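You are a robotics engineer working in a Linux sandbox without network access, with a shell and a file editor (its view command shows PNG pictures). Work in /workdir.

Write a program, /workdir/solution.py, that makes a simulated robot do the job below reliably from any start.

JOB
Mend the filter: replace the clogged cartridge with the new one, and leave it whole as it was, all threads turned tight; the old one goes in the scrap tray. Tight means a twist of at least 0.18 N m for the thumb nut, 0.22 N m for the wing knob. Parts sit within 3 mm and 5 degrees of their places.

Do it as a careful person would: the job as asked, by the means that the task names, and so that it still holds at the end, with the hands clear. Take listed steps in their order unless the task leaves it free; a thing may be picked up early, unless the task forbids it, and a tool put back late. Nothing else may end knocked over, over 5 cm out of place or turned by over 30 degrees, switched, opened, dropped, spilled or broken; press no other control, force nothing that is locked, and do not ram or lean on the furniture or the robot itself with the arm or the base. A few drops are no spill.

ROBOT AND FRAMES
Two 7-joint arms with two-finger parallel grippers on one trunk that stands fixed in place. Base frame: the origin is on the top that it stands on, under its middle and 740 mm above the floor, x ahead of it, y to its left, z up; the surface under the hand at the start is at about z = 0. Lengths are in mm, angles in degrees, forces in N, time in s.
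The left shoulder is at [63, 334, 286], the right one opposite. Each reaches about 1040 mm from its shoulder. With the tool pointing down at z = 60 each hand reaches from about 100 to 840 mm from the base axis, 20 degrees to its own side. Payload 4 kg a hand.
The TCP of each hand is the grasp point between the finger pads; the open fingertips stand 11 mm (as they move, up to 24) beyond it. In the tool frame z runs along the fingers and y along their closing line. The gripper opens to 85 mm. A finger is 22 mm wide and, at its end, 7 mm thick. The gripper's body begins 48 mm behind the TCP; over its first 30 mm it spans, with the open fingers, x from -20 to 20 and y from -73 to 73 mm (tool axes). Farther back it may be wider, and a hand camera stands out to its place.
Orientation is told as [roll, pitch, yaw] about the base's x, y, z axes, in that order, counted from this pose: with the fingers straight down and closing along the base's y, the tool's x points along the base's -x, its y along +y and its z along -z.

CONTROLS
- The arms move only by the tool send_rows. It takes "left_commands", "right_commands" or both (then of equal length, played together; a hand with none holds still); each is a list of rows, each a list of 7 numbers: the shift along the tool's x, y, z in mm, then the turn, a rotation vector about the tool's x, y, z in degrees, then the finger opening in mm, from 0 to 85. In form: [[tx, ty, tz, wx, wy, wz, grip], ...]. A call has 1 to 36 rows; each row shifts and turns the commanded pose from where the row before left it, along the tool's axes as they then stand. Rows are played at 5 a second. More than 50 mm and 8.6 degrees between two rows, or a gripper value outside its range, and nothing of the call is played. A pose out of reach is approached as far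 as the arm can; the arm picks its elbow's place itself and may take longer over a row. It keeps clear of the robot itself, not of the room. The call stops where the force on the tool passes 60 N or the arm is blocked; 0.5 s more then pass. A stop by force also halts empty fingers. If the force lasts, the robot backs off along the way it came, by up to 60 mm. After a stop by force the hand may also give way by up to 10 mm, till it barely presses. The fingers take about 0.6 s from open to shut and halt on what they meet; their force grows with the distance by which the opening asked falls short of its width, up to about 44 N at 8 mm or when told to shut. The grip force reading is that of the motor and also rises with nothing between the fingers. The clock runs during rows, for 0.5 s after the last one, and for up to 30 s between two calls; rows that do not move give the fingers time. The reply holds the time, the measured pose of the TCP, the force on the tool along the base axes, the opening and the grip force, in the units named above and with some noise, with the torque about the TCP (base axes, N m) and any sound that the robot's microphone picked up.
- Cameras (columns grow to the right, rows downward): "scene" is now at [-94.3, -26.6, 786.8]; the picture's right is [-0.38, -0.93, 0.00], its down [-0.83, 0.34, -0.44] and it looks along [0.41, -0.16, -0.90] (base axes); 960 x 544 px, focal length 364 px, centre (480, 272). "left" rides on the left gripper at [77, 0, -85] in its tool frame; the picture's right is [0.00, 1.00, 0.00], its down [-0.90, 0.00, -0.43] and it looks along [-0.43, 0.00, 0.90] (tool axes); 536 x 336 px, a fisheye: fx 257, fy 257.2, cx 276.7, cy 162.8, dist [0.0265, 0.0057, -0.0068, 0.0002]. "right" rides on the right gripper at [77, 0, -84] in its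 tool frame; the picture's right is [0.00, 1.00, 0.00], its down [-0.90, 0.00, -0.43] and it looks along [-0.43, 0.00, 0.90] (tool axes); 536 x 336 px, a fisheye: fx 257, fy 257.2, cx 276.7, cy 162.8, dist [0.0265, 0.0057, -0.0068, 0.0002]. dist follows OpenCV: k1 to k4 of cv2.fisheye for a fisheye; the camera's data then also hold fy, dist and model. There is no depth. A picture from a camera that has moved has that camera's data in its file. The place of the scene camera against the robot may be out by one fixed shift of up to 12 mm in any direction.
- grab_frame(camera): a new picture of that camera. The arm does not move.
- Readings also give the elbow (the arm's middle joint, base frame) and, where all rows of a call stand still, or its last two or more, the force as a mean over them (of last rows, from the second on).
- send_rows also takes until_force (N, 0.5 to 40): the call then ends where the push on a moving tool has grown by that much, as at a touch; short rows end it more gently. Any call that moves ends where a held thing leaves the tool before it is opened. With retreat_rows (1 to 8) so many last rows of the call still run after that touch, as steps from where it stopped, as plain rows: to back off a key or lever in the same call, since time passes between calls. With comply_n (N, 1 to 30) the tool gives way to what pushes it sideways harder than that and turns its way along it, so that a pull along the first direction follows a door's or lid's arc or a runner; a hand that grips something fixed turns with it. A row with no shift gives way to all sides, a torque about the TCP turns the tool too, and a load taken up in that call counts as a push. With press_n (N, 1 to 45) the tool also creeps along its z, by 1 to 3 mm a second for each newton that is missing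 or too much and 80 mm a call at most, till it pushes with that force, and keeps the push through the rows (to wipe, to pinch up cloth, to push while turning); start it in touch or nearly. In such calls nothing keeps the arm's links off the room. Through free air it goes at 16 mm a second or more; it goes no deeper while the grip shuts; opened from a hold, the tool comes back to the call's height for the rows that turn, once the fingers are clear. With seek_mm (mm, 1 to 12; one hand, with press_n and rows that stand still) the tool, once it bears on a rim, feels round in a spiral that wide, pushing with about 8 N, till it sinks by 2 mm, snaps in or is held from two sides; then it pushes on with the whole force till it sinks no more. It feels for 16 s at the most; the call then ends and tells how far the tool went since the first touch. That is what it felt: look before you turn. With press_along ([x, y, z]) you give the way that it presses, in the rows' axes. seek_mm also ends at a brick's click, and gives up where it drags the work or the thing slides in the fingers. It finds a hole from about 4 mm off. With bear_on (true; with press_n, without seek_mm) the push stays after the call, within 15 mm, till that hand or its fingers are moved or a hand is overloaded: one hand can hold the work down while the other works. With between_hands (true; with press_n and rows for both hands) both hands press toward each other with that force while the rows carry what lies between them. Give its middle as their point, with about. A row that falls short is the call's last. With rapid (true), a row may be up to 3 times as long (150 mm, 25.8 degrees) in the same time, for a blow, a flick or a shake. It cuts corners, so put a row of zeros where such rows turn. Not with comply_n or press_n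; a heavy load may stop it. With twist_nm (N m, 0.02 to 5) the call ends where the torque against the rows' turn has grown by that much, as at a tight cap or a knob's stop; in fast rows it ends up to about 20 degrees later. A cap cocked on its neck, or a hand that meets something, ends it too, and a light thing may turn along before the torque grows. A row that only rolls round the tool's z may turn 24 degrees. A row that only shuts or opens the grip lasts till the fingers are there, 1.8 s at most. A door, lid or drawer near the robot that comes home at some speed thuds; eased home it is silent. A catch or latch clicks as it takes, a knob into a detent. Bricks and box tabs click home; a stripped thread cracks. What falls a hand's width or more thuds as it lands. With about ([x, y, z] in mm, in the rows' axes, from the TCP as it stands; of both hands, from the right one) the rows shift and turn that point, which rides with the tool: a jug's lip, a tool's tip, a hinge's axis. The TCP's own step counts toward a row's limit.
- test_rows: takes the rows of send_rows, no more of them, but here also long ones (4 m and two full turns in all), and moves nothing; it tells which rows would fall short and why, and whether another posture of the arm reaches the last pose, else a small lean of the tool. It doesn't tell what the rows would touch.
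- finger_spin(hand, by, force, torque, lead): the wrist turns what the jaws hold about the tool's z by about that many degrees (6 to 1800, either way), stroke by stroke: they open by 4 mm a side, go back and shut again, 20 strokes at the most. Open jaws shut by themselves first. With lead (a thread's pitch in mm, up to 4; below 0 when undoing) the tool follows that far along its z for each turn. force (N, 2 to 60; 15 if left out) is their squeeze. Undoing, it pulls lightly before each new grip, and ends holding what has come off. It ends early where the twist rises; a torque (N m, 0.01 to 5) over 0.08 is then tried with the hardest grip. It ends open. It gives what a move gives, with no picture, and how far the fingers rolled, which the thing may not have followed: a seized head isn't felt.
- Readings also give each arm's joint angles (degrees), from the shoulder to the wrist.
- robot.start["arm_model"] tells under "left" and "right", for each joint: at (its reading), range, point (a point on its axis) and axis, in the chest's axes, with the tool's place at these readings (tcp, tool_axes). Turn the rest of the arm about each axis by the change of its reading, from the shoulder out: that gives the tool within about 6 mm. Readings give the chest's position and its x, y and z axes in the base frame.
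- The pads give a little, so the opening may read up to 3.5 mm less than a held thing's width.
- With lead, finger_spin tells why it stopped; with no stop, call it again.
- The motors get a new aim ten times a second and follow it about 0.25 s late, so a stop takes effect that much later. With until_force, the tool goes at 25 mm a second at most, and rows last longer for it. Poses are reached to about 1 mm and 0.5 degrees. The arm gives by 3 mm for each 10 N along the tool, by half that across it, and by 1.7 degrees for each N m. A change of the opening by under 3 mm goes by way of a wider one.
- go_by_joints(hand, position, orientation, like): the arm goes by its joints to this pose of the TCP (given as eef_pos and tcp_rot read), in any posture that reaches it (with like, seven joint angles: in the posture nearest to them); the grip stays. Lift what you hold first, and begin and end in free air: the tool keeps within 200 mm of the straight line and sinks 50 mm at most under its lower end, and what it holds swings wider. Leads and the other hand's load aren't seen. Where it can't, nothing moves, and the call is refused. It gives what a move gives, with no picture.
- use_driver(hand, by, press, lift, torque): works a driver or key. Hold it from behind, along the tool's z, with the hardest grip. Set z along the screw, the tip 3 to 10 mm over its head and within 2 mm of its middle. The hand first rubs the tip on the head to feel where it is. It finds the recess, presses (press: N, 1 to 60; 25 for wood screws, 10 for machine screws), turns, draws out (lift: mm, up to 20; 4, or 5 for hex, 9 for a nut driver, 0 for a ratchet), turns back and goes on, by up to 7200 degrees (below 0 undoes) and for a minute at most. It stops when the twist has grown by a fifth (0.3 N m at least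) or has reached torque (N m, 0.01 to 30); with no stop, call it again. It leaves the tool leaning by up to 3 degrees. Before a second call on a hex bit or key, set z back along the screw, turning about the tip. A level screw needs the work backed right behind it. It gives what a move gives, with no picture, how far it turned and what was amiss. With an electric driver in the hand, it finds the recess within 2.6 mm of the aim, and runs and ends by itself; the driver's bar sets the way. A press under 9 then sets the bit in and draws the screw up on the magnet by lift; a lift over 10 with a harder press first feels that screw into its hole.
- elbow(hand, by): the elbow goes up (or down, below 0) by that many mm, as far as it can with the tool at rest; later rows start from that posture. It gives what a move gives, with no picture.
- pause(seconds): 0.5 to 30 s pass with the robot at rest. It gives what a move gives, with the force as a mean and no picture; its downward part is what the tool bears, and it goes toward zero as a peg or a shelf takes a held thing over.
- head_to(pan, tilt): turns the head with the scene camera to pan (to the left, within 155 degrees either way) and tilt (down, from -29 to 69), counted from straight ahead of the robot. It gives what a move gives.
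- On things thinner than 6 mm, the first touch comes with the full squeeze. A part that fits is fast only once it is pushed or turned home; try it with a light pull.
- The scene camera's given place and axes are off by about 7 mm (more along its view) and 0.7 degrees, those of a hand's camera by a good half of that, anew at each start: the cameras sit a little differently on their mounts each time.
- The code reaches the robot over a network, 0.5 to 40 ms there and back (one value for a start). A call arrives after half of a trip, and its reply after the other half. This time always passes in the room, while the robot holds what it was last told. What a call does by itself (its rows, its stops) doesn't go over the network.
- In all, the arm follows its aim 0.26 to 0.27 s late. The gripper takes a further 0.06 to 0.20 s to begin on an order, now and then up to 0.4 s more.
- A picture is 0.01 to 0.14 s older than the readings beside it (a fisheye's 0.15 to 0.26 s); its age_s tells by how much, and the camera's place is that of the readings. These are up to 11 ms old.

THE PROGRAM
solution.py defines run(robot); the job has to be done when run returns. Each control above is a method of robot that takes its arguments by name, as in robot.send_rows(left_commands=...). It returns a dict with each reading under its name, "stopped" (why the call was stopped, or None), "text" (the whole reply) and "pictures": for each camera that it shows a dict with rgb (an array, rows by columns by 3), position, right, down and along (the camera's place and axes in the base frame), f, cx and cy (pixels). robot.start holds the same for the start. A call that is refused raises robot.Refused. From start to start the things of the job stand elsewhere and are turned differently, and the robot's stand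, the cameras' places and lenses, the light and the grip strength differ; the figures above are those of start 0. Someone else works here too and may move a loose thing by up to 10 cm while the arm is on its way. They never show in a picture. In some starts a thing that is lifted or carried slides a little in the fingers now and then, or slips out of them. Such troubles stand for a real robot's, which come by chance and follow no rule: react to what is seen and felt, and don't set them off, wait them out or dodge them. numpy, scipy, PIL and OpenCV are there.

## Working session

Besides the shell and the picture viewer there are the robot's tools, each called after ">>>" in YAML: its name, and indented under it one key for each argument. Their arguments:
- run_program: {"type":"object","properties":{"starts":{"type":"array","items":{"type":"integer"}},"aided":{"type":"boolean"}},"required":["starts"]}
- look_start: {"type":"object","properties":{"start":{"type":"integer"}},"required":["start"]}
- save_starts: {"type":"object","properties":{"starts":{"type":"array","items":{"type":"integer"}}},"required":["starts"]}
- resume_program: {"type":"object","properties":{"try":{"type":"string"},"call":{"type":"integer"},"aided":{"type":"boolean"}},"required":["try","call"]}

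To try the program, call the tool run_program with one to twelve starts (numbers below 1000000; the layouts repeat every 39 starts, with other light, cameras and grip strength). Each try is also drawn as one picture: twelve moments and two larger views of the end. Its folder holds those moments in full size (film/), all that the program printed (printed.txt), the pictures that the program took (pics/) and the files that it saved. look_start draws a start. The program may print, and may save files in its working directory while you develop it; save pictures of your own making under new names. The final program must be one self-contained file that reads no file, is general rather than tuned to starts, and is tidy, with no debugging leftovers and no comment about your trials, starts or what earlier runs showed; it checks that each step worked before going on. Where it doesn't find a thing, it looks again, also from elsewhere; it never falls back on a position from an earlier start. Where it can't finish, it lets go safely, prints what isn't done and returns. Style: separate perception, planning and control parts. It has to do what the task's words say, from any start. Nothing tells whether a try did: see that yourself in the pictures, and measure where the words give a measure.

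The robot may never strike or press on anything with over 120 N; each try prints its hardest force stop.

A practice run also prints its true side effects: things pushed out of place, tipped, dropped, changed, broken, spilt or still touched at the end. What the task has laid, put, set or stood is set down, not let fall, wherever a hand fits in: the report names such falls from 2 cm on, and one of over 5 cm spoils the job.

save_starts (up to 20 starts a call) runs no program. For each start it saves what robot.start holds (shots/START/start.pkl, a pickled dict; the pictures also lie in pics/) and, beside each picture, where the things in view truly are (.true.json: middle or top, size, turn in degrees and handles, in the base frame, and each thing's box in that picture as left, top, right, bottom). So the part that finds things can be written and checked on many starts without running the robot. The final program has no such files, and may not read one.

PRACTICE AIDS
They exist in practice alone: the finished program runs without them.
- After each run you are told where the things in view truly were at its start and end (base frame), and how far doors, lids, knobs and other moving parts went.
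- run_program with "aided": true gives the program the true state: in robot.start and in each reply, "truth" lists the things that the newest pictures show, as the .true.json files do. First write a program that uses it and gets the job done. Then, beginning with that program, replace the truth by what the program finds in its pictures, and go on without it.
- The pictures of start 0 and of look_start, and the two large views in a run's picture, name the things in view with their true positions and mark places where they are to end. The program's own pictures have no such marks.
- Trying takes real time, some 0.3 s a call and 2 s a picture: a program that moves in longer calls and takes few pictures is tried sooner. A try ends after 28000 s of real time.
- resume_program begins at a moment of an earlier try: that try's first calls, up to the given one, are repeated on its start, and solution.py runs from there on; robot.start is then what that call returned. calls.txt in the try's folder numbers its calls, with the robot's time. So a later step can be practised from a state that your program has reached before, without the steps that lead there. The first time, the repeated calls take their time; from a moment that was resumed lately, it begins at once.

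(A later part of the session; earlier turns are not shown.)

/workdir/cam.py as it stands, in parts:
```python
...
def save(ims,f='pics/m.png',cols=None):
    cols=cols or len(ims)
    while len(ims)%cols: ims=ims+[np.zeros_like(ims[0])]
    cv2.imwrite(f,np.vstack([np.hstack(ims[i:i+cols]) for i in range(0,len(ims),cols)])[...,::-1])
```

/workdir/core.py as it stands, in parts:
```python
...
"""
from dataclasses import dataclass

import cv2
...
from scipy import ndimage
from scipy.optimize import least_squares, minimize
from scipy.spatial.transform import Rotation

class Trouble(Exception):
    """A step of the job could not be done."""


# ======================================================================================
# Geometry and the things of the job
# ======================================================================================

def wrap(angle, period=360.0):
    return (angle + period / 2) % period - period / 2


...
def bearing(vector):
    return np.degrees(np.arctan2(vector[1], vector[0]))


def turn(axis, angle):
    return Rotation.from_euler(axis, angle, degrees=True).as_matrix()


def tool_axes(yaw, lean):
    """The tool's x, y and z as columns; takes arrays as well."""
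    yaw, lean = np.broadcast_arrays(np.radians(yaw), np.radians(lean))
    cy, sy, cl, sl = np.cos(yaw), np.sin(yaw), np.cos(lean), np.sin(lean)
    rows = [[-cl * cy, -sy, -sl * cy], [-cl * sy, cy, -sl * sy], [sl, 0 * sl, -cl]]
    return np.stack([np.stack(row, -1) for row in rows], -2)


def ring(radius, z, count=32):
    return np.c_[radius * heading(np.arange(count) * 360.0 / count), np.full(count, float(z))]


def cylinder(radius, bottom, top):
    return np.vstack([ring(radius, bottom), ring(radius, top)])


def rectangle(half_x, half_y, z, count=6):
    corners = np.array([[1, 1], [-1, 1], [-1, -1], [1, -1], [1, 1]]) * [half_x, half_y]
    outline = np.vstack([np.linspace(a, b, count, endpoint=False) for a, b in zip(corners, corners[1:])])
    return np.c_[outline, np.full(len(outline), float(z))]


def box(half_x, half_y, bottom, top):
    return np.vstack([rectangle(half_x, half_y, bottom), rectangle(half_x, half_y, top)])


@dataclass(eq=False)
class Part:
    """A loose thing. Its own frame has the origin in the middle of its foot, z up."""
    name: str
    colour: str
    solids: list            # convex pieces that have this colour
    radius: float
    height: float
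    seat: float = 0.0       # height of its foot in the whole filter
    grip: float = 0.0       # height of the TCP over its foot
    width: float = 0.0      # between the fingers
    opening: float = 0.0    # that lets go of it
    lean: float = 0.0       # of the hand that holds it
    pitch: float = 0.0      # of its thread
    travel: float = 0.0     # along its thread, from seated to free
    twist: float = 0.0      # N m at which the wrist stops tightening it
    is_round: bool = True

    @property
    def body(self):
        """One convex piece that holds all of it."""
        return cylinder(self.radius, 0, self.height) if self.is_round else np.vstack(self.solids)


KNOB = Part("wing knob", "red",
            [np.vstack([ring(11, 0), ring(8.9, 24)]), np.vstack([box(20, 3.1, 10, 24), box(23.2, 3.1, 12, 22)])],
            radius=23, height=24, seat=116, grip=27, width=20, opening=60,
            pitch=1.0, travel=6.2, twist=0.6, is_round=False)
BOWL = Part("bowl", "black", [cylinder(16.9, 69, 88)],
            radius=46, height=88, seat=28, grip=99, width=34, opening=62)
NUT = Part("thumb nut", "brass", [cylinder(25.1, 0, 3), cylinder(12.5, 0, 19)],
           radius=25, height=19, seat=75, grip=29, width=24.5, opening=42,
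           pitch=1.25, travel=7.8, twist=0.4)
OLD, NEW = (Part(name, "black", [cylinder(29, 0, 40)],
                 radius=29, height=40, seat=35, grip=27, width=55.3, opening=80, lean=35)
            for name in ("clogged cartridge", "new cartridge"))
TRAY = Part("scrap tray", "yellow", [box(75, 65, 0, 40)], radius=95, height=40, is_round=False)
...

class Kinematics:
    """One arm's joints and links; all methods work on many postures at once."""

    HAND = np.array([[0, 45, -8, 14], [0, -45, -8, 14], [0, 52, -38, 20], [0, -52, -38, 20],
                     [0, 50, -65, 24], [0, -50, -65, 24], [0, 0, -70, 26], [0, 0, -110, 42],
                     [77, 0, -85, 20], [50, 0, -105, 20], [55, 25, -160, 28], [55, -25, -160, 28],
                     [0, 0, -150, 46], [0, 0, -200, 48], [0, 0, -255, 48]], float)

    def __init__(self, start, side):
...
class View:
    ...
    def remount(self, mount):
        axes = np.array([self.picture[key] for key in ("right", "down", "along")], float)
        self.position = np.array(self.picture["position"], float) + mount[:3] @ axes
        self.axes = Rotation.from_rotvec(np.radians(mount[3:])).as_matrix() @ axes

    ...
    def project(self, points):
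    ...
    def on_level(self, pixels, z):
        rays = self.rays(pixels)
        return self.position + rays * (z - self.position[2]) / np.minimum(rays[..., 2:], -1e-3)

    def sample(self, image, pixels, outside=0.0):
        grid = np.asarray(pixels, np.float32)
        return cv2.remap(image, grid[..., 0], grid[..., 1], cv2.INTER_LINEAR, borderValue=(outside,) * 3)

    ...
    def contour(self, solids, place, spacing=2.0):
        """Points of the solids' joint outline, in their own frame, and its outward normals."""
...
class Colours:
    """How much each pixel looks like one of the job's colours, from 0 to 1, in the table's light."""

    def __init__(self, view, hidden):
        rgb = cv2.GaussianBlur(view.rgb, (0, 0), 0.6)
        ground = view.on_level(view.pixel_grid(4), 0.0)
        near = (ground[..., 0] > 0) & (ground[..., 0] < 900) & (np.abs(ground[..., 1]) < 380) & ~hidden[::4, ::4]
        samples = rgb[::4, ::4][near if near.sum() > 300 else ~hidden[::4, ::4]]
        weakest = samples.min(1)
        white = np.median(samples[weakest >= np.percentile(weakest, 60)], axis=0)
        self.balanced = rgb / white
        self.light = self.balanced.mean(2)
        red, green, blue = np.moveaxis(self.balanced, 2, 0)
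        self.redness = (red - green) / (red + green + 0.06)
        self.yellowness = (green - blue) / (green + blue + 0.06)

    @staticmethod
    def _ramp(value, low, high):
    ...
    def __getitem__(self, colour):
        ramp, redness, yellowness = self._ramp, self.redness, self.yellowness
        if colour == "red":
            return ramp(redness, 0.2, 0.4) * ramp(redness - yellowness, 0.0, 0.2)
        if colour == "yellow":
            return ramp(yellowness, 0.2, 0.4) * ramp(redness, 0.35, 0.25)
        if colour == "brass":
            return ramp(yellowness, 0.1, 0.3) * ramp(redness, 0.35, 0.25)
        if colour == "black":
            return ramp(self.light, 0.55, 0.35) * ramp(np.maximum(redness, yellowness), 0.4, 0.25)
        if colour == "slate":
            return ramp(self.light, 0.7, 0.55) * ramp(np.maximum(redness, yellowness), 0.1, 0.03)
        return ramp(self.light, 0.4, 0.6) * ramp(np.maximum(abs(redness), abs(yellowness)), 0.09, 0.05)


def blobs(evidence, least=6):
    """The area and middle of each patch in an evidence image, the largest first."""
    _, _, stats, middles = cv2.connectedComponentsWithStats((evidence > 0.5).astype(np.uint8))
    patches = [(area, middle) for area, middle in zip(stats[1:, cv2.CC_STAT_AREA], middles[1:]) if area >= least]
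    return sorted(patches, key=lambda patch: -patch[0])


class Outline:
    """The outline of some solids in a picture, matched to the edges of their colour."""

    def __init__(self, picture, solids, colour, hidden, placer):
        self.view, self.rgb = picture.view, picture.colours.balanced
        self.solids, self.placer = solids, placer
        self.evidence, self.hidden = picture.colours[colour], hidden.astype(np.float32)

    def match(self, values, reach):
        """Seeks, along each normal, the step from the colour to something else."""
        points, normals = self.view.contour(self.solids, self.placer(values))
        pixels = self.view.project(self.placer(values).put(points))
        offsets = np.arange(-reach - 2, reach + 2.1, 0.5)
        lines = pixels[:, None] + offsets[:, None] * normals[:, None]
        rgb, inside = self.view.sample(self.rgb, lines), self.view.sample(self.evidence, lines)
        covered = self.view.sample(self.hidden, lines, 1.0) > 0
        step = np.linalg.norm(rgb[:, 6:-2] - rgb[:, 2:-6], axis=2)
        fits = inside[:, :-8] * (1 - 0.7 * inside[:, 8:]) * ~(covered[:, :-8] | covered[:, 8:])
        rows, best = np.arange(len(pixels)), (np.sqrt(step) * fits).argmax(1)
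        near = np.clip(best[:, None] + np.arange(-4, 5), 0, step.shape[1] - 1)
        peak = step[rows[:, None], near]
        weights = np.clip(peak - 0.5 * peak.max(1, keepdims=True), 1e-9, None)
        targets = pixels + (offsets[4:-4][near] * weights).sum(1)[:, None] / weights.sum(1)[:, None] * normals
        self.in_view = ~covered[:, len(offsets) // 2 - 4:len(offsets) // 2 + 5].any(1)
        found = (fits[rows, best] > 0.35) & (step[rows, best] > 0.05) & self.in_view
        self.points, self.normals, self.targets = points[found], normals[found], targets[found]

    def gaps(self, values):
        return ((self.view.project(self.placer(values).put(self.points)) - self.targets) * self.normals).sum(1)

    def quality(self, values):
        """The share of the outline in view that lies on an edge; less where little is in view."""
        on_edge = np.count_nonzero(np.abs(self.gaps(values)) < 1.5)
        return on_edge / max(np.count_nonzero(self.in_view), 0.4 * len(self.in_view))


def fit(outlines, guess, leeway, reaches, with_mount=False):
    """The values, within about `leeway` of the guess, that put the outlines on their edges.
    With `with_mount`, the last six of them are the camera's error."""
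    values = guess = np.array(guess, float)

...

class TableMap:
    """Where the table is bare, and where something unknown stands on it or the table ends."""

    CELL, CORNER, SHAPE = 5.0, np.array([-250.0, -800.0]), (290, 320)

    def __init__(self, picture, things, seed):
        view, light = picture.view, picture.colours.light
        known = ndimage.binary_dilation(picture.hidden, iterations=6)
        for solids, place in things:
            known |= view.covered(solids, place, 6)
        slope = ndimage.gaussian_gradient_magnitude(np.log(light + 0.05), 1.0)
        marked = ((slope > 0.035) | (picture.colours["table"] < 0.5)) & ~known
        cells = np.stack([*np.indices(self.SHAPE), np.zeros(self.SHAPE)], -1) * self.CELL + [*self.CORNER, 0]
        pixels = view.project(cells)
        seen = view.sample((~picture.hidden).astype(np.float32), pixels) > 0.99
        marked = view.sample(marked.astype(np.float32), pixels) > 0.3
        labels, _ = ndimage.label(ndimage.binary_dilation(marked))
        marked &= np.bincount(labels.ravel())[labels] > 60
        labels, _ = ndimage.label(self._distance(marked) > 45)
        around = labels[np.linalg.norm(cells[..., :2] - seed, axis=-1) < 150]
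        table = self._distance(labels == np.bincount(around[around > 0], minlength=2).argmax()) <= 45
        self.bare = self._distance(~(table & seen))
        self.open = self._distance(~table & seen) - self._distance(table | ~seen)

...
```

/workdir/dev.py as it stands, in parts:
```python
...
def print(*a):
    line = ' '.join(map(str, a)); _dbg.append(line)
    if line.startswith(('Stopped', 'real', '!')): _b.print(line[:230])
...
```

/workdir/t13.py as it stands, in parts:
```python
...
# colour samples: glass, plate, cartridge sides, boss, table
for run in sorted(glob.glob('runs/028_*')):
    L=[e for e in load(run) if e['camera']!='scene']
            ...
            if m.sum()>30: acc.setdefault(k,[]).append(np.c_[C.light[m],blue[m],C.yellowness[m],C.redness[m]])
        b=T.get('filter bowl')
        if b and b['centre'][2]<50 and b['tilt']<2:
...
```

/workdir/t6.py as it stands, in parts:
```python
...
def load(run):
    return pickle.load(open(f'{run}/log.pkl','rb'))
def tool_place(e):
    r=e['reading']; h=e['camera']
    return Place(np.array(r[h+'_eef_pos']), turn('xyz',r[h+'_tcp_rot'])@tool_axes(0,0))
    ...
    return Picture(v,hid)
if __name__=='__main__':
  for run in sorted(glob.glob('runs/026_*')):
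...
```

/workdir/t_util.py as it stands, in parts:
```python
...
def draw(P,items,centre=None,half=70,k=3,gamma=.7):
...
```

```bash
cd /workdir && cp -r src src_v1 && python3 - <<'E'
s=open('src/a_base.py').read()
a=s.index('def box(half_x'); b=s.index('class Kinematics:')
new='''def box(half_x, half_y, bottom, top):
    return np.vstack([rectangle(half_x, half_y, bottom), rectangle(half_x, half_y, top)])


def round_box(half_x, half_y, radius, bottom, top):
    corners = box(half_x - radius, half_y - radius, bottom, top)[::6]
    return (corners[:, None] + ring(radius, 0, 12)).reshape(-1, 3)


def finger_tip(gap):
    """How far the fingertips stand beyond the TCP at this opening."""
    return 11 + 13 * np.sqrt(max(0.0, 1 - (gap / 85) ** 2))


@dataclass
class Place:
    """Where a thing is: the middle of its foot, and its axes as columns."""
    origin: np.ndarray
    axes: np.ndarray

    @classmethod
    def upright(cls, xy, z=0.0, yaw=0.0):
        return cls(np.array([xy[0], xy[1], z], float), turn("z", yaw))

    @classmethod
    def of_tool(cls, pose):
        return cls(np.array(pose[:3], float), tool_axes(pose[3], pose[4]))

    @property
    def xy(self):
        return self.origin[:2]

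    @property
    def z(self):
        return self.origin[2]

    @property
    def yaw(self):
        return bearing(self.axes[:, 0])

    @property
    def tilt(self):
        return np.degrees(np.arccos(np.clip(self.axes[2, 2], -1, 1)))

    @property
    def tool_pose(self):
        axes = self.axes
        return np.r_[self.origin, bearing(axes[:, 1]) - 90, np.degrees(np.arctan2(axes[2, 0], -axes[2, 2]))]

    @property
    def inverse(self):
        return Place(-self.origin @ self.axes, self.axes.T)

    def __matmul__(self, other):
        return Place(self.put(other.origin), self.axes @ other.axes)

    def put(self, points):
        return np.asarray(points) @ self.axes.T + self.origin

    def nudged(self, change, about=np.zeros(3)):
        """Shifted, and turned about a point by a rotation vector, all in its own axes."""
        spin = Rotation.from_rotvec(change[3:6], degrees=True).as_matrix()
        return self @ Place(change[:3] + about - spin @ about, spin)

    def apart(self, other):
        """The distance and the angle between two places."""
        angle = Rotation.from_matrix(self.axes.T @ other.axes).magnitude()
        return np.linalg.norm(self.origin - other.origin), np.degrees(angle)


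@dataclass(eq=False)
class Part:
    """A thing of the job. Its own frame has the origin in the middle of its foot, z up."""
    name: str
    marks: dict             # the convex pieces that show each of its colours; the first is all of it
    seat: float = 0.0       # height of its foot in the whole filter
    entry: float = 0.0      # height of its foot where, on its way down, it first needs to be centred
    grip: float = 0.0       # height of the TCP over its foot
    lean: float = 0.0       # of the hand that holds it
    width: float = 0.0      # between the fingers
    opening: float = 0.0    # that goes round it
    handle: tuple = ()      # the height on its axis and the width at which it is taken when it has toppled
    pitch: float = 0.0      # of its thread
    travel: float = 0.0     # along its thread, from seated to free
    twist: float = 0.0      # N m at which the wrist stops tightening it
    period: float = 0.0     # of the yaws at which the hand fits it; 0 if it is round
    has_top: bool = True    # False if it is the same either way up

    def __post_init__(self):
        self.solids = next(iter(self.marks.values()))
        self.points = np.vstack(self.solids)
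        self.radius = np.linalg.norm(self.points[:, :2], axis=1).max()
        self.height = self.points[:, 2].max()
        self.middle = np.array([0.0, 0.0, self.height / 2])


REACH = 1150.0              # nothing farther from the robot belongs to the job
TRAY_FLOOR = 4.0
TRAY_SIDES = (73.0, 63.0)   # half lengths
PLATE = (75.0, 65.0, 5.0)   # half length along the hose barbs, half width, thickness
HEAD_RADIUS = 50.0
HEAD_TOP = 35.0
ROD_TOP = 130.0

FILTER = Part("filter", {
    "slate": [box(*PLATE[:2], 0, 8), cylinder(HEAD_RADIUS, 0, HEAD_TOP)],
    "brass": [box(24, 9, 8, 26) + [side * 73, 0, 0] for side in (-1, 1)],
    "black": [cylinder(HEAD_RADIUS, 0, HEAD_TOP), cylinder(4, 0, ROD_TOP)]})
KNOB = Part("wing knob", {
    "red": [np.vstack([ring(11, 0), ring(8.9, 24)]), np.vstack([box(20, 3.1, 10, 24), box(23.2, 3.1, 12, 22)])]},
    seat=116, entry=ROD_TOP, grip=27, width=20, opening=60, handle=(17, 46),
    pitch=1.0, travel=6.2, twist=0.6, period=180)
BOWL = Part("bowl", {
    "glass": [cylinder(45.5, 0, 68), cylinder(16.9, 69, 88)], "black": [cylinder(16.9, 69, 88)]},
    seat=28, entry=60, grip=99, width=34, opening=62, handle=(88, 34))
NUT = Part("thumb nut", {"brass": [cylinder(25.1, 0, 3), cylinder(12.5, 0, 19)]},
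           seat=75, entry=ROD_TOP, grip=29, width=24.5, opening=42, handle=(2, 50),
           pitch=1.25, travel=7.8, twist=0.4)
OLD, NEW = (Part(name, {"black": [cylinder(29, 0, 40)]},
                 seat=HEAD_TOP, entry=45, grip=27, lean=35, width=55.3, opening=80, handle=(20, 57), has_top=False)
            for name in ("clogged cartridge", "new cartridge"))
TRAY = Part("scrap tray", {"yellow": [round_box(*TRAY_SIDES, 8, 0, 40)]}, period=90)


'''
s=s[:a]+new+s[b:]
s=s.replace('''class Trouble(Exception):
    """A step of the job could not be done."""
''','''class Trouble(Exception):
    """A step of the job could not be done."""


class NoWay(Trouble):
    """The arm cannot get there safely."""


class Lost(Trouble):
    """The part is no longer between the fingers."""
''')
open('src/a_base.py','w').write(s)

s=open('src/b_see.py').read()
s=s.replace('''        self.yellowness = (green - blue) / (green + blue + 0.06)
''','''        self.yellowness = (green - blue) / (green + blue + 0.06)
        self.blueness = cv2.GaussianBlur((blue - red) / (blue + red + 0.06), (0, 0), 1.0)
''')
s=s.replace('''        if colour == "slate":''','''        if colour == "glass":
            return np.maximum(ramp(self.light, 0.92, 0.82) * ramp(self.blueness, 0.012, 0.03), self["black"])
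        if colour == "slate":''')
s=s.replace('''    """How much each pixel looks like one of the job's colours, from 0 to 1, in the table's light."""
''','''    """How much each pixel looks like one of the job's colours, from 0 to 1, in the table's light."""

    ALIKE = {"red": {"red"}, "brass": {"brass", "yellow"}, "yellow": {"brass", "yellow"},
             "black": {"black"}, "glass": {"black", "slate"}}
''')
a=s.index('class Outline:'); b=s.index('class TableMap:')
new='''class Outline:
    """The outline of some solids in a picture, matched to the edges of their colour."""

    def __init__(self, picture, solids, colour, hidden):
        self.view, self.rgb, self.solids = picture.view, picture.colours.balanced, solids
        self.evidence, self.hidden = picture.colours[colour], hidden
        shown = self.evidence * ~hidden
        self.filled = np.maximum(shown, ndimage.binary_fill_holes(shown > 0.5))

    def match(self, place, reach):
        """Seeks, along each normal, the step from the colour to something else."""
        points, normals = self.view.contour(self.solids, place)
        pixels = self.view.project(place.put(points))
        offsets = np.arange(-reach - 2, reach + 2.1, 0.5)
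        lines = pixels[:, None] + offsets[:, None] * normals[:, None]
        rgb, inside = self.view.sample(self.rgb, lines), self.view.sample(self.evidence, lines)
        covered = self.view.sample(self.hidden.astype(np.float32), lines, 1.0) > 0
        step = np.linalg.norm(rgb[:, 6:-2] - rgb[:, 2:-6], axis=2)
        fits = inside[:, :-8] * (1 - 0.7 * inside[:, 8:]) * ~(covered[:, :-8] | covered[:, 8:])
        rows, best = np.arange(len(pixels)), (np.sqrt(step) * fits).argmax(1)
        near = np.clip(best[:, None] + np.arange(-4, 5), 0, step.shape[1] - 1)
        peak = step[rows[:, None], near]
        weights = np.clip(peak - 0.5 * peak.max(1, keepdims=True), 1e-9, None)
        targets = pixels + (offsets[4:-4][near] * weights).sum(1)[:, None] / weights.sum(1)[:, None] * normals
        self.in_view = ~covered[:, len(offsets) // 2 - 4:len(offsets) // 2 + 5].any(1)
        found = (fits[rows, best] > 0.35) & (step[rows, best] > 0.05) & self.in_view
        self.points, self.normals, self.targets = points[found], normals[found], targets[found]

    def gaps(self, place):
        return ((self.view.project(place.put(self.points)) - self.targets) * self.normals).sum(1)

    def quality(self, place):
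        """The share of the outline in view that lies on an edge; less where little is in view."""
        on_edge = np.count_nonzero(np.abs(self.gaps(place)) < 1.5)
        return on_edge / max(np.count_nonzero(self.in_view), 0.4 * len(self.in_view))

    def inside(self, place):
        """The evidence at the pixels within the outline."""
        return self.filled[self.view.covered(self.solids, place) & ~self.hidden]


def fit(outlines, placer, guess, leeway, reaches):
    """The values, within about `leeway` of the guess, for which `placer` puts each outline on its edges."""
    values = guess = np.array(guess, float)

    def misses(trial):
        gaps = [outline.gaps(place) for outline, place in zip(outlines, placer(trial))]
        return np.concatenate(gaps + [(trial - guess) / leeway])

    for reach in reaches:
        for outline, place in zip(outlines, placer(values)):
            outline.match(place, reach)
        values = least_squares(misses, values, loss="soft_l1", f_scale=0.5, max_nfev=15).x
    return values


def calibrate(pictures, guess):
    """The filter's place, the knob's, and the hand camera's error, from views of the whole filter."""
    def placer(values):
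        for picture in pictures:
            picture.view.remount(values[4:])
        return ([Place.upright(values, 0.0, values[2])] * len(pictures)
                + [Place.upright(values, KNOB.seat, values[3])] * len(pictures))

    outlines, upper = [], [*FILTER.marks["brass"], *FILTER.marks["black"], cylinder(BOWL.radius, 0, 110)]
    for picture in pictures:
        hidden = picture.hidden | picture.view.covered(upper, guess, 4)
        outlines.append(Outline(picture, [box(*PLATE[:2], 0, PLATE[2])], "slate", hidden))
    leeway = np.array([30, 30, 30, 90, 4, 4, 4, 0.6, 0.6, 0.6])
    values = fit(outlines, placer, [*guess.xy, guess.yaw, 0, *np.zeros(6)], leeway, (12, 8, 4))
    knobs = [Outline(picture, KNOB.solids, "red", picture.hidden) for picture in pictures]
    values[3] = max(np.arange(0, 180, 5.0), key=lambda yaw: sum(
        outline.inside(Place.upright(values, KNOB.seat, yaw)).sum() for outline in knobs))
    values = fit(outlines + knobs, placer, values, leeway, (6, 3, 2))
    places = placer(values)
    quality = np.mean([outline.quality(place) for outline, place in zip(outlines + knobs, places)])
    return places[0], places[-1], values[4:], quality


def finger_solids(gap):
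    """The fingers of a hand with this opening, in the tool's frame."""
    tip, solids = finger_tip(gap), []
    for side in (-1, 1):
        pad = box(11.5, 4, tip - 40, tip) + [0, side * (gap / 2 + 4), 0]
        link = np.vstack([rectangle(14, 10, tip - 24) + [0, side * (gap / 2 + 14), 0],
                          rectangle(20, 24, -50) + [0, side * (gap / 4 + 32), 0]])
        solids += [pad, link]
    return solids + [box(20, 20, -80, -48)]


class Picture:
    """A view, its colours, and the mask of what the robot itself hides in it."""

    def __init__(self, view, hidden):
        self.view, self.hidden, self.colours = view, hidden, Colours(view, hidden)

    def masked(self, things, colours=None, margin=2):
        """The robot's mask together with the things, or with what they show of some colours."""
        mask = self.hidden.copy()
        for thing, place in things:
            for colour, solids in thing.marks.items():
                if colours is None or colour in colours:
                    mask |= self.view.covered(solids, place, margin)
        return mask

    def find_filter(self):
        """The whole filter: a red knob at its height over a slate plate with two brass barbs."""
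        view, (half_x, half_y, top) = self.view, PLATE
        plate = np.array([[x, y, top] for x in np.linspace(6 - half_x, half_x - 6, 14)
                          for y in np.linspace(6 - half_y, half_y - 6, 12) if np.hypot(x, y) > 55 and abs(y) > 12])
        barbs = np.array([[side * x, 0, 18] for side in (-1, 1) for x in (62, 72, 82, 90)], float)
        around = np.array([point for point in rectangle(half_x + 10, half_y + 10, 0, 10) if abs(point[1]) > 16])
        probes = [(plate, self.colours["slate"], 0.4), (barbs, self.colours["brass"], 0.3),
                  (around, self.colours["table"], 0.3)]
        shifts = np.stack(np.meshgrid(*[np.arange(-12, 13, 4.0)] * 2, [0.0]), -1).reshape(-1, 1, 3)
        best, found = 0.55, None
        for _, middle in blobs(self.colours["red"])[:15]:
            foot = view.on_level(middle, KNOB.seat + 0.7 * KNOB.height) * [1, 1, 0]
            for yaw in np.arange(0, 180, 5.0) if np.linalg.norm(foot) < REACH else []:
                scores = sum(weight * view.sample(colour, view.project(points @ turn("z", yaw).T + foot + shifts)).mean(1)
                             for points, colour, weight in probes)
                if scores.max() > best:
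                    best, found = scores.max(), Place.upright(foot + shifts[scores.argmax(), 0], yaw=yaw)
        return found


class Finder:
    """Fits a part's shape to its colours in some pictures.
    The other things are masked; with `alike_only`, just where they could be taken for the part."""

    # How far a fit may shift and turn the part, in its own axes.
    ON_TABLE = np.array([100, 100, 0, 0, 0, 100.0])
    IN_HAND = np.array([6, 2, 6, 0, 5, 0.0])
    ANYHOW = np.array([30, 30, 30, 40, 40, 40.0])

    def __init__(self, part, pictures, others=(), alike_only=False):
        self.part = part
        self.outlines = [
            Outline(picture, solids, colour, picture.masked(others, Colours.ALIKE[colour] if alike_only else None))
            for picture in pictures for colour, solids in part.marks.items()]

    def attitudes(self, toppled):
        """Ways in which the part may be turned, about as far apart as a fit can bridge."""
        part, step = self.part, 30.0 if toppled else 15.0
        tilts = np.arange(0, 181 if part.has_top else 91, step) if toppled else [0.0]
        return [turn("ZYZ", [way, tilt, spin]) for tilt in tilts
                for way in np.linspace(0, 360, max(1, round(360 / step * np.sin(np.radians(tilt)))), endpoint=False)
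                for spin in (np.arange(0, 180, step) if part.period else [0.0])]

    def overlap(self, place):
        return sum((2 * outline.inside(place) - 1).sum() for outline in self.outlines)

    def guesses(self, allowed, toppled=False, levels=(0.0,)):
        """For each patch of the part's colour, the ways of resting on a level that cover it best.
        `allowed` tells whether the part may rest at a point."""
        part, attitudes, guesses, taken = self.part, self.attitudes(toppled), [], []
        for outline in self.outlines[::len(part.marks)]:
            for (area, pixel), level in itertools.product(blobs(outline.filled, 20)[:25], levels):
                ground = np.r_[outline.view.on_level(pixel, level + part.middle[2])[:2], level]
                usual = len(outline.inside(Place.upright(ground, level)))
                if allowed(ground) and 0.3 < area / max(usual, 1) < 3 and all(
                        np.linalg.norm(ground - other) > 8 for other in taken):
                    taken.append(ground)
                    places = []
                    for axes in attitudes:
                        lowest = ((part.points - part.middle) @ axes[2]).min()
                        places.append(Place(outline.view.on_level(pixel, level - lowest) - axes @ part.middle, axes))
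                    guesses += sorted(places, key=self.overlap)[-4 if toppled else -1:]
        return guesses

    def refine(self, guess, leeway):
        """The place near the guess that fits best, and how well it fits, from 0 to 1."""
        def placer(values):
            return itertools.repeat(guess.nudged(np.eye(6)[leeway > 0].T @ values, self.part.middle))

        reach = float(np.clip(np.sqrt(len(self.outlines[0].inside(guess))) / 5, 3, 14))
        values = fit(self.outlines, placer, 0 * leeway[leeway > 0], leeway[leeway > 0], (reach, reach, reach / 2 + 1, 3, 2))
        place = next(placer(values))
        insides = [outline.inside(place) for outline in self.outlines]
        return place, np.mean([outline.quality(place) * inside.sum() / max(len(inside), 1)
                               for outline, inside in zip(self.outlines, insides)])

    def ranked(self, guesses, leeway, least):
        """The refined guesses that fit at least so well, with their scores, the best first."""
        fits = [self.refine(guess, leeway) for guess in guesses]
        return sorted((pair for pair in fits if pair[1] >= least), key=lambda pair: -pair[1])


'''
s=s[:a]+new+s[b:]
s=s.replace('''        known = ndimage.binary_dilation(picture.hidden, iterations=6)
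        for solids, place in things:
            known |= view.covered(solids, place, 6)
''','''        known = ndimage.binary_dilation(picture.hidden, iterations=6) | picture.masked(things, margin=6)
''')
open('src/b_see.py','w').write(s)
s=open('src/a_base.py').read()
s=s.replace('from dataclasses import dataclass\n','import itertools\nfrom dataclasses import dataclass\n').replace('least_squares, minimize','least_squares')
open('src/a_base.py','w').write(s)
E
cat src/a_base.py src/b_see.py > core.py
cat > t14.py <<'E'
from t6 import *
import time
P_={p.name:p for p in (KNOB,BOWL,NUT,OLD,NEW,TRAY)}
def tname(n): return {'bowl':'filter bowl'}.get(n,n)
if __name__=='__main__':
  ims=[]
  for name in sys.argv[1:]:
    part=P_[name]
    for run in sorted(glob.glob('runs/028_*')):
        out=[]
        for e in load(run):
            if e['held']!=name or e['camera']=='scene': continue
            T=tool_place(e); pose=T.tool_pose; P=picture(e)
            guess=Place.upright(pose,pose[2]-part.grip,pose[3])
            pl,sc=Finder(part,[P]).refine(guess,Finder.IN_HAND)
            t=e['truth'][tname(name)]; R=turn('z',pose[3])
            err=(pl.put(part.middle)-t['centre'])@R
            tilt=np.degrees(np.arcsin((pl.axes[:,2]@R)[0]))
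            out.append(f"{e['where'][:3]}{e['n']}:{err[0]:+.1f},{err[1]:+.1f},{err[2]:+.1f} t{tilt:+.0f}/{t['tilt']:.0f} s{sc:.2f}")
            if run[-1] in '2' and len(ims)<10: ims.append(draw(P,[(s,pl) for s in part.marks.values()],pl.put(part.middle),half=100,k=2))
        print(name[:5],run[-1],' | '.join(out))
  save(ims,cols=5)
E
OMP_NUM_THREADS=1 python3 t14.py bowl "thumb nut" "wing knob" "clogged cartridge" "new cartridge"
```

```text
bowl 0 tak85:+4.9,-0.4,-1.3 t-3/0 s0.78 | tak89:-1.5,+0.4,+4.6 t+1/0 s0.60 | set96:-1.1,-0.3,+4.1 t+1/0 s0.54 | fet299:-1.8,-0.4,+3.8 t+1/0 s0.59
bowl 1 tak83:-1.5,+0.2,+3.8 t-2/0 s0.47 | tak87:-2.7,-0.2,+5.2 t+1/0 s0.55 | set91:-3.3,-0.5,+4.8 t+1/0 s0.62
bowl 2 tak82:+0.1,-0.4,+3.1 t-1/0 s0.44 | tak86:-2.1,+0.0,+5.9 t+1/0 s0.61 | set90:-2.0,-0.7,+4.4 t+1/0 s0.64 | fet288:-1.7,-1.0,+4.4 t+2/0 s0.59 | put295:-1.5,-0.5,+4.9 t+1/0 s0.59 | put300:-0.4,-0.4,+3.7 t-2/0 s0.52
bowl 3 tak91:+5.1,-0.0,-1.4 t-3/0 s0.65 | tak95:-1.2,-0.2,+4.0 t+1/0 s0.57 | set100:-2.0,-1.0,+3.7 t+1/0 s0.65
bowl 4 tak83:+4.8,+0.1,-2.1 t-3/0 s0.73 | tak87:-2.2,-0.1,+3.8 t+1/0 s0.58 | set92:-2.1,-0.8,+3.9 t+1/0 s0.63
bowl 6 tak81:+3.8,-0.7,-0.8 t-3/0 s0.67 | tak85:-1.9,-0.1,+4.7 t+0/0 s0.60 | set89:-2.0,-0.6,+4.7 t+1/0 s0.65
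thumb 0 tak113:+1.8,-0.5,+0.9 t-2/0 s0.78 | tak144:+2.6,-0.5,-4.6 t-8/0 s0.76 | set150:+1.7,-0.5,+0.4 t-4/0 s0.92 | fet237:+1.2,-0.5,+0.1 t-2/0 s0.95 | put241:+0.8,-0.3,+0.5 t-4/0 s0.76 | put247:+0.5,+0.5,+1.0 t-4/0 s0.78
thumb 1 tak110:+0.4,+0.5,+0.6 t-3/0 s0.81 | tak140:-0.1,+0.9,+0.7 t-5/0 s0.85 | set145:+0.6,+0.8,+0.0 t-5/1 s0.93 | fet226:+1.2,+0.2,-0.5 t-3/0 s0.96 | put230:-0.7,+0.6,+0.9 t-5/0 s0.85 | put234:-0.2,+0.5,+0.5 t-5/0 s0.84
thumb 2 tak109:+1.4,-0.5,+1.5 t-1/0 s0.81 | tak139:+1.1,-0.8,+0.2 t-4/0 s0.74 | set144:+1.7,-0.3,-0.6 t-3/0 s0.92 | fet227:+1.6,-0.0,-1.1 t-3/0 s0.93 | put232:+0.9,+0.2,-0.2 t-3/0 s0.85 | put238:+1.3,+0.7,-0.5 t-4/0 s0.85
thumb 3 tak118:+2.0,-0.3,+0.6 t-1/0 s0.76 | tak148:+0.7,-0.1,+0.3 t-5/0 s0.74 | set153:+0.1,-0.7,+0.5 t-4/0 s0.89
thumb 4 tak111:+1.4,-0.2,+0.4 t-2/0 s0.78 | tak142:+0.3,+0.5,+0.9 t-1/0 s0.77 | set146:+1.5,+0.8,+0.3 t-3/1 s0.89
thumb 6 tak105:+1.0,-0.3,+1.1 t-2/0 s0.78 | tak135:-0.0,+0.1,+0.6 t-5/1 s0.84 | set141:+0.3,-0.3,+0.5 t-3/0 s0.95
wing  0 tak34:+0.4,+0.0,-0.2 t-3/0 s0.79 | tak64:-2.3,-0.4,+5.0 t-3/0 s0.50 | set69:+1.8,+0.2,-1.2 t-3/0 s0.89
wing  1 tak30:-0.3,+0.2,-0.4 t-3/0 s0.51 | tak60:+0.9,-0.0,-0.6 t-3/0 s0.74 | set66:+0.8,+0.2,-1.7 t-4/0 s0.33
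wing  2 tak32:+0.9,+0.1,-1.1 t-3/0 s0.79 | tak63:-10.0,+3.3,+16.8 t+6/0 s0.25 | set68:-1.1,+5.7,+1.4 t+7/0 s0.07 | fet322:+1.7,-0.4,-0.7 t-2/0 s0.41 | put327:+2.5,-0.6,-1.3 t-3/0 s0.67 | put333:+0.1,+0.4,-0.0 t-2/0 s0.64
wing  3 tak34:+0.7,+0.1,-0.6 t-3/0 s0.81 | tak64:-8.0,+0.6,+13.6 t+1/1 s0.31 | set69:-1.1,+1.7,+2.2 t+1/0 s0.23
wing  4 tak32:+0.1,-0.5,-0.6 t-3/0 s0.87 | tak62:-1.6,-1.1,+1.1 t-0/0 s0.28 | set66:-0.0,-2.0,-0.2 t-2/0 s0.21
wing  6 tak30:+0.2,-0.1,-0.1 t-3/0 s0.86 | tak60:+0.7,+0.5,-1.7 t-4/1 s0.55 | set65:+1.0,-0.2,-1.7 t-3/0 s0.63
clogg 0 tak166:+3.3,+0.5,+5.3 t-6/0 s0.61 | tak170:+1.5,+0.1,+0.4 t+1/0 s0.83 | loo174:+1.6,+0.4,+0.3 t+0/0 s0.80 | set178:+1.8,-0.2,+0.4 t+0/0 s0.80
clogg 1 tak162:+2.7,+0.6,+7.4 t-5/0 s0.60 | tak166:+1.0,+0.6,+0.7 t-1/0 s0.83 | loo170:+0.6,-0.3,+0.9 t-1/0 s0.79 | set175:+0.9,-0.7,+1.0 t-0/0 s0.80
clogg 2 tak163:+3.3,-0.2,+4.7 t-5/0 s0.62 | tak167:+1.5,+0.1,+0.6 t-0/0 s0.77 | loo170:+2.3,+0.2,+0.0 t-1/0 s0.75 | set176:+1.2,-0.1,+0.2 t+0/0 s0.74
clogg 3 tak174:+3.4,-0.2,+5.1 t-8/0 s0.65 | tak178:+1.3,+0.1,+0.2 t-1/0 s0.92 | loo181:+1.1,+0.1,+0.5 t-13/15 s0.80 | loo185:+1.0,+0.2,+0.8 t-13/15 s0.89 | loo188:+0.6,-0.3,+0.2 t-14/15 s0.88 | loo193:-2.4,+0.3,+1.9 t-6/15 s0.81
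clogg 4 tak168:+1.6,+0.8,-0.1 t+0/0 s0.52 | tak172:+1.6,+0.8,+0.1 t-1/0 s0.79 | loo177:+3.3,+0.5,-0.1 t+1/9 s0.71 | loo182:-0.7,-0.3,+1.0 t-11/15 s0.75 | loo185:+3.8,-0.5,-0.5 t+1/9 s0.70 | loo188:+0.1,-0.4,+0.8 t-12/16 s0.72 | loo191:+3.3,+0.2,-0.9 t+1/9 s0.70 | loo194:-0.3,+0.2,+0.6 t-11/15 s0.74 | loo197:+3.4,-0.1,-0.6 t+2/9 s0.69 | loo200:-0.7,+0.2,+1.1 t-11/16 s0.75 | loo203:+3.3,+0.0,-0.9 t+1/9 s0.69 | loo206:-0.3,-0.4,+0.9 t-12/16 s0.75 | loo209:+4.2,+0.6,-0.2 t+1/9 s0.70 | loo212:-0.5,-0.2,+0.6 t-13/16 s0.71
clogg 6 tak156:+1.9,-0.2,+2.8 t-4/0 s0.66 | tak160:+1.3,-0.5,+0.8 t-1/0 s0.88 | loo165:+1.4,+0.2,+0.2 t+7/10 s0.88 | loo168:+1.9,-0.3,+0.4 t+12/15 s0.89
new c 0 fet203:+1.4,-1.1,-0.0 t-1/0 s0.97 | put207:+1.1,-0.5,+0.7 t-0/0 s0.99 | put213:-0.1,+1.0,+3.7 t-4/0 s0.79
new c 1 fet195:+1.1,+0.2,+0.7 t-1/0 s0.89 | put200:+0.5,+1.0,+1.1 t-0/0 s0.91 | put204:-2.0,+0.3,+3.7 t+8/0 s0.78
new c 2 fet198:+1.1,-0.3,+0.6 t+0/0 s0.83 | put202:+1.7,+0.0,-0.1 t-3/0 s0.85 | put206:+2.4,+0.6,+0.2 t-2/0 s0.71
new c 3 
new c 4 
new c 6 
```

View /workdir/pics/m.png

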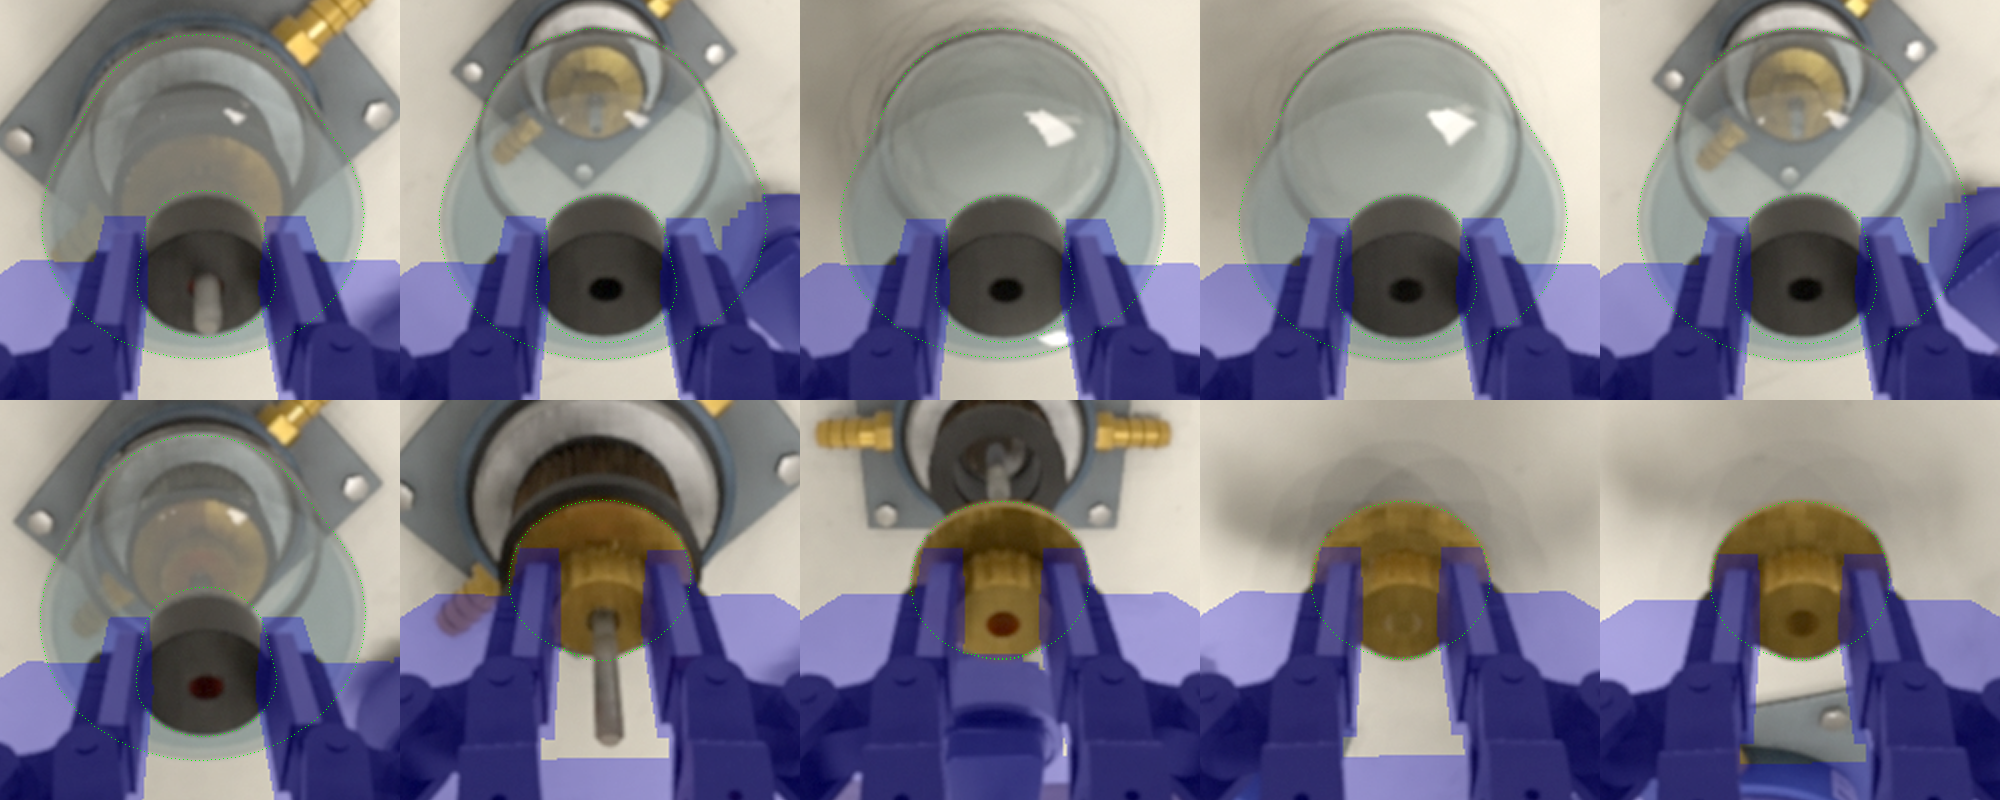

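```bash
cd /workdir && for r in runs/027_* runs/028_*; do echo $r; grep "in hand" $r/debug.txt | awk '{n=$6" "$7; if (n==p) print pl"\n"$0; p=n; pl=$0}' | uniq | sed 's/^ *//; s/in hand //' | cut -c1-110 | head -8; done
```

```text
runs/027_start0
[call 31 t=48.1] wing knob: [ -0.8   0.1 -15.    0. ] tcp z 143.0 gap 19.8
[call 47 t=149.8] wing knob: [  1.4   0.4 -11.4   0. ] tcp z 180.4 gap 19.8
[call 104 t=214.2] thumb nut: [ -0.1   0.1 -20.1   0. ] tcp z 104.1 gap 25.7
[call 120 t=315.0] thumb nut: [  0.3   0.2 -23.3   1. ] tcp z 159.3 gap 23.4
[call 148 t=349.6] clogged cartridge: [-0.2  0.1 -7.6  0. ] tcp z 62.6 gap 54.4
[call 155 t=361.0] clogged cartridge: [ 1.3  0.8 -8.6  4. ] tcp z 151.6 gap 54.4
[call 158 t=364.7] clogged cartridge: [ 3.1  0.3 -7.7 11. ] tcp z 262.7 gap 54.4
[call 162 t=370.8] clogged cartridge: [-0.2 -1.1 -8.5 19. ] tcp z 258.5 gap 54.4
runs/027_start1
[call 31 t=51.9] wing knob: [  0.5   0.1 -15.    0. ] tcp z 143.0 gap 20.0
[call 47 t=156.6] wing knob: [  0.3   0.7 -11.6   1. ] tcp z 182.6 gap 19.1
[call 98 t=220.6] thumb nut: [  0.1  -0.4 -20.    0. ] tcp z 104.0 gap 25.8
[call 114 t=320.6] thumb nut: [ -0.9  -0.  -23.9   1. ] tcp z 159.9 gap 23.7
[call 140 t=354.2] clogged cartridge: [ 0.6 -0.1 -6.7  0. ] tcp z 61.7 gap 54.4
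[call 151 t=378.9] clogged cartridge: [ -0.6   3.  -10.8  11. ] tcp z 261.8 gap 54.4
[call 152 t=379.6] clogged cartridge: [  3.3   0.2 -11.1  11. ] tcp z 260.1 gap 54.4
[call 156 t=388.1] clogged cartridge: [  0.3  -0.1 -11.6   4. ] tcp z 149.6 gap 54.4
runs/027_start2
[call 31 t=48.8] wing knob: [ -0.4  -0.2 -14.    0. ] tcp z 142.0 gap 20.1
[call 49 t=150.8] wing knob: [ -0.3   0.  -15.7   1. ] tcp z 187.7 gap 19.5
[call 100 t=209.5] thumb nut: [ -0.1   0.  -19.4   0. ] tcp z 103.4 gap 25.6
[call 117 t=307.7] thumb nut: [ -2.6   0.3 -19.8   1. ] tcp z 151.8 gap 23.6
[call 122 t=316.9] thumb nut: [  0.    1.8 -19.4   0. ] tcp z 78.4 gap 23.6
[call 123 t=318.2] thumb nut: [ -2.3  -0.1 -19.4   0. ] tcp z 44.4 gap 23.6
[call 143 t=342.6] clogged cartridge: [-0.2 -0.1 -7.2  0. ] tcp z 62.2 gap 54.4
[call 154 t=358.9] clogged cartridge: [ 1.9 -0.2 -7.2 15. ] tcp z 259.2 gap 54.4
runs/027_start6
[call 30 t=51.7] wing knob: [  0.1  -0.2 -15.5   0. ] tcp z 143.5 gap 20.0
[call 46 t=151.9] wing knob: [ -0.6   0.2 -11.6   0. ] tcp z 182.6 gap 20.0
[call 100 t=214.7] thumb nut: [ -0.7  -0.4 -19.8   0. ] tcp z 103.8 gap 24.5
[call 116 t=318.2] thumb nut: [  0.7   0.3 -24.    0. ] tcp z 160.0 gap 23.4
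[call 141 t=351.2] clogged cartridge: [-1.2  0.5 -7.3  0. ] tcp z 62.3 gap 56.3
[call 148 t=362.6] clogged cartridge: [-1.8 -0.6 -7.1 10. ] tcp z 149.1 gap 56.3
[call 152 t=367.9] clogged cartridge: [-1.8 -1.6 -6.7 15. ] tcp z 260.7 gap 56.3
[call 154 t=369.7] clogged cartridge: [-2.3  0.1 -6.8 15. ] tcp z 259.8 gap 56.3
runs/027_start7
[call 31 t=50.1] wing knob: [ -0.5  -0.1 -14.9   0. ] tcp z 142.9 gap 20.0
[call 47 t=152.4] wing knob: [ -0.8   0.2 -13.2   1. ] tcp z 182.2 gap 20.0
[call 104 t=218.7] thumb nut: [ -0.2  -0.1 -20.1   0. ] tcp z 104.1 gap 24.5
[call 120 t=318.4] thumb nut: [  1.2   0.2 -24.9   1. ] tcp z 160.9 gap 23.6
[call 125 t=327.1] thumb nut: [  6.4   6.6 -81.    0. ] tcp z 91.0 gap 0.0
[call 147 t=352.3] thumb nut: [ -1.8   0.3 -19.8   0. ] tcp z 69.8 gap 25.8
[call 170 t=381.8] clogged cartridge: [-0.6  0.1 -6.6  0. ] tcp z 62.6 gap 54.5
[call 176 t=396.1] clogged cartridge: [-1.5  0.4 -9.3  4. ] tcp z 151.3 gap 54.5
runs/027_start9
[call 30 t=52.2] wing knob: [ -0.1  -0.  -14.9   0. ] tcp z 142.9 gap 20.1
[call 46 t=158.6] wing knob: [  0.6   0.4 -12.1   0. ] tcp z 182.1 gap 19.3
[call 98 t=221.0] thumb nut: [  0.   -0.2 -20.2   0. ] tcp z 104.2 gap 24.8
[call 114 t=322.9] thumb nut: [  0.3  -0.1 -23.3   0. ] tcp z 160.3 gap 24.0
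[call 138 t=356.1] clogged cartridge: [ 1.6 -0.1 -7.2  0. ] tcp z 62.2 gap 54.4
[call 147 t=370.7] clogged cartridge: [ 1.6  2.  -6.3 15. ] tcp z 261.3 gap 54.4
[call 148 t=371.7] clogged cartridge: [ 3.  -0.1 -7.  15. ] tcp z 261.0 gap 54.4
[call 150 t=376.2] clogged cartridge: [ 0.6  2.8 -6.8 14. ] tcp z 260.8 gap 54.4
runs/028_start0
[call 33 t=61.5] wing knob: [ -1.1  -0.1 -14.9   0. ] tcp z 142.9 gap 20.1
[call 61 t=160.2] wing knob: [  0.7   0.1 -14.1   0. ] tcp z 188.1 gap 19.7
[call 112 t=225.3] thumb nut: [ -0.6   0.  -20.5   0. ] tcp z 104.5 gap 25.8
[call 142 t=320.0] thumb nut: [  1.4  -0.1 -19.5   0. ] tcp z 180.5 gap 25.2
[call 201 t=396.9] new cartridge: [-2.4  0.4 -7.3  0. ] tcp z 67.3 gap 56.6
[call 205 t=407.2] new cartridge: [-0.9 -2.4 -7.1  0. ] tcp z 177.1 gap 56.6
[call 206 t=408.2] new cartridge: [-2.7  0.2 -7.3  0. ] tcp z 177.3 gap 56.6
[call 297 t=576.2] filter bowl: [ -2.    0.1 -54.1   0. ] tcp z 138.1 gap 33.0
runs/028_start1
[call 193 t=414.2] new cartridge: [-1.2 -0.3 -6.9  0. ] tcp z 66.9 gap 56.1
[call 196 t=424.1] new cartridge: [ 0.5  0.2 -7.   7. ] tcp z 191.0 gap 56.1
[call 197 t=426.1] new cartridge: [-1.8 -0.4 -7.7  1. ] tcp z 177.7 gap 56.1
[call 224 t=456.7] thumb nut: [ -0.3   0.2 -19.5   0. ] tcp z 69.5 gap 23.7
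[call 235 t=470.2] thumb nut: [ -0.6  -0.1 -23.2   0. ] tcp z 115.2 gap 23.7
runs/028_start2
[call 31 t=61.8] wing knob: [ -1.   -0.1 -14.7   0. ] tcp z 142.7 gap 20.1
[call 64 t=163.0] wing knob: [  0.9  -0.2 -14.2   0. ] tcp z 177.2 gap 18.5
[call 108 t=219.4] thumb nut: [ -1.2   0.2 -20.2   0. ] tcp z 104.2 gap 25.3
[call 136 t=313.2] thumb nut: [  0.6  -0.2 -19.6   0. ] tcp z 151.6 gap 23.6
runs/028_start3
[call 33 t=58.0] wing knob: [ -1.    0.1 -14.5   0. ] tcp z 142.5 gap 19.9
[call 63 t=158.0] wing knob: [  0.8  -0.  -14.5   1. ] tcp z 178.5 gap 20.0
[call 117 t=225.2] thumb nut: [ -0.7  -0.1 -19.4   0. ] tcp z 103.4 gap 25.9
[call 145 t=317.2] thumb nut: [  1.9   0.1 -19.9   0. ] tcp z 150.9 gap 23.4
[call 173 t=358.3] clogged cartridge: [-0.7  0.3 -6.9  0. ] tcp z 61.9 gap 56.3
[call 179 t=371.1] clogged cartridge: [-1.1  0.7 -6.5 15. ] tcp z 260.5 gap 56.3
[call 180 t=372.1] clogged cartridge: [ 1.2 -0.3 -6.2 15. ] tcp z 260.2 gap 56.3
runs/028_start4
[call 167 t=365.1] clogged cartridge: [ 0.3  0.1 -7.2  0. ] tcp z 62.2 gap 56.4
[call 173 t=379.4] clogged cartridge: [-0.3  1.2 -7.5  9. ] tcp z 191.5 gap 55.9
[call 179 t=389.9] clogged cartridge: [-0.4  3.5 -6.2 16. ] tcp z 260.2 gap 55.9
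[call 180 t=390.6] clogged cartridge: [ 4.1 -0.  -6.1 15. ] tcp z 259.1 gap 55.9
[call 183 t=396.3] clogged cartridge: [-0.3 -0.1 -7.2  9. ] tcp z 148.2 gap 55.9
[call 186 t=402.8] clogged cartridge: [-0.3  3.4 -6.4 16. ] tcp z 259.4 gap 55.9
[call 187 t=403.8] clogged cartridge: [ 3.4  0.1 -6.1 16. ] tcp z 259.1 gap 55.9
[call 189 t=408.5] clogged cartridge: [ 0.2 -0.8 -7.1  9. ] tcp z 149.1 gap 55.9
runs/028_start6
[call 104 t=223.0] thumb nut: [ -0.2  -0.1 -19.9   0. ] tcp z 103.9 gap 24.4
[call 138 t=329.4] thumb nut: [ -1.   -0.  -18.3   0. ] tcp z 43.3 gap 23.6
[call 155 t=352.6] clogged cartridge: [-0.3  0.3 -7.2  0. ] tcp z 62.2 gap 56.4
[call 162 t=364.1] clogged cartridge: [-1.7 -0.6 -7.2 10. ] tcp z 151.2 gap 56.4
[call 166 t=370.4] clogged cartridge: [-2.2 -0.7 -6.4 15. ] tcp z 260.4 gap 56.4
```

```bash
cd /workdir && cat > t15.py <<'E'
from t14 import *
ims=[]
for run,ns in (('028_start2',(32,63,68,322)),('028_start4',(62,66)),('028_start2',(163,167,202,206))):
    for e in load('runs/'+run):
        if e['n'] in ns:
            part=P_[e['held']]; T=tool_place(e); pose=T.tool_pose; P=picture(e)
            t=e['truth'][tname(part.name)]
            pl=Place.upright(t['centre'],t['centre'][2]-part.height/2,t['yaw'])
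            P.hidden[:]=False
            ims.append(draw(P,[(s,pl) for s in part.marks.values()],pl.put(part.middle),half=100 if part is not KNOB else 50,k=2 if part is not KNOB else 4))
            print(e['n'],wrap(t['yaw']-pose[3],180))
save(ims,cols=5)
E
python3 t15.py
```

```text
32 -0.2999999999999545
63 -22.099825466986204
68 -22.20034906709094
322 -0.30000000000001137
62 -7.002094397228177
66 -7.300000000000011
163 45.08528440008956
167 45.08528440008956
202 -80.7861437827448
206 -80.87250263081845
```

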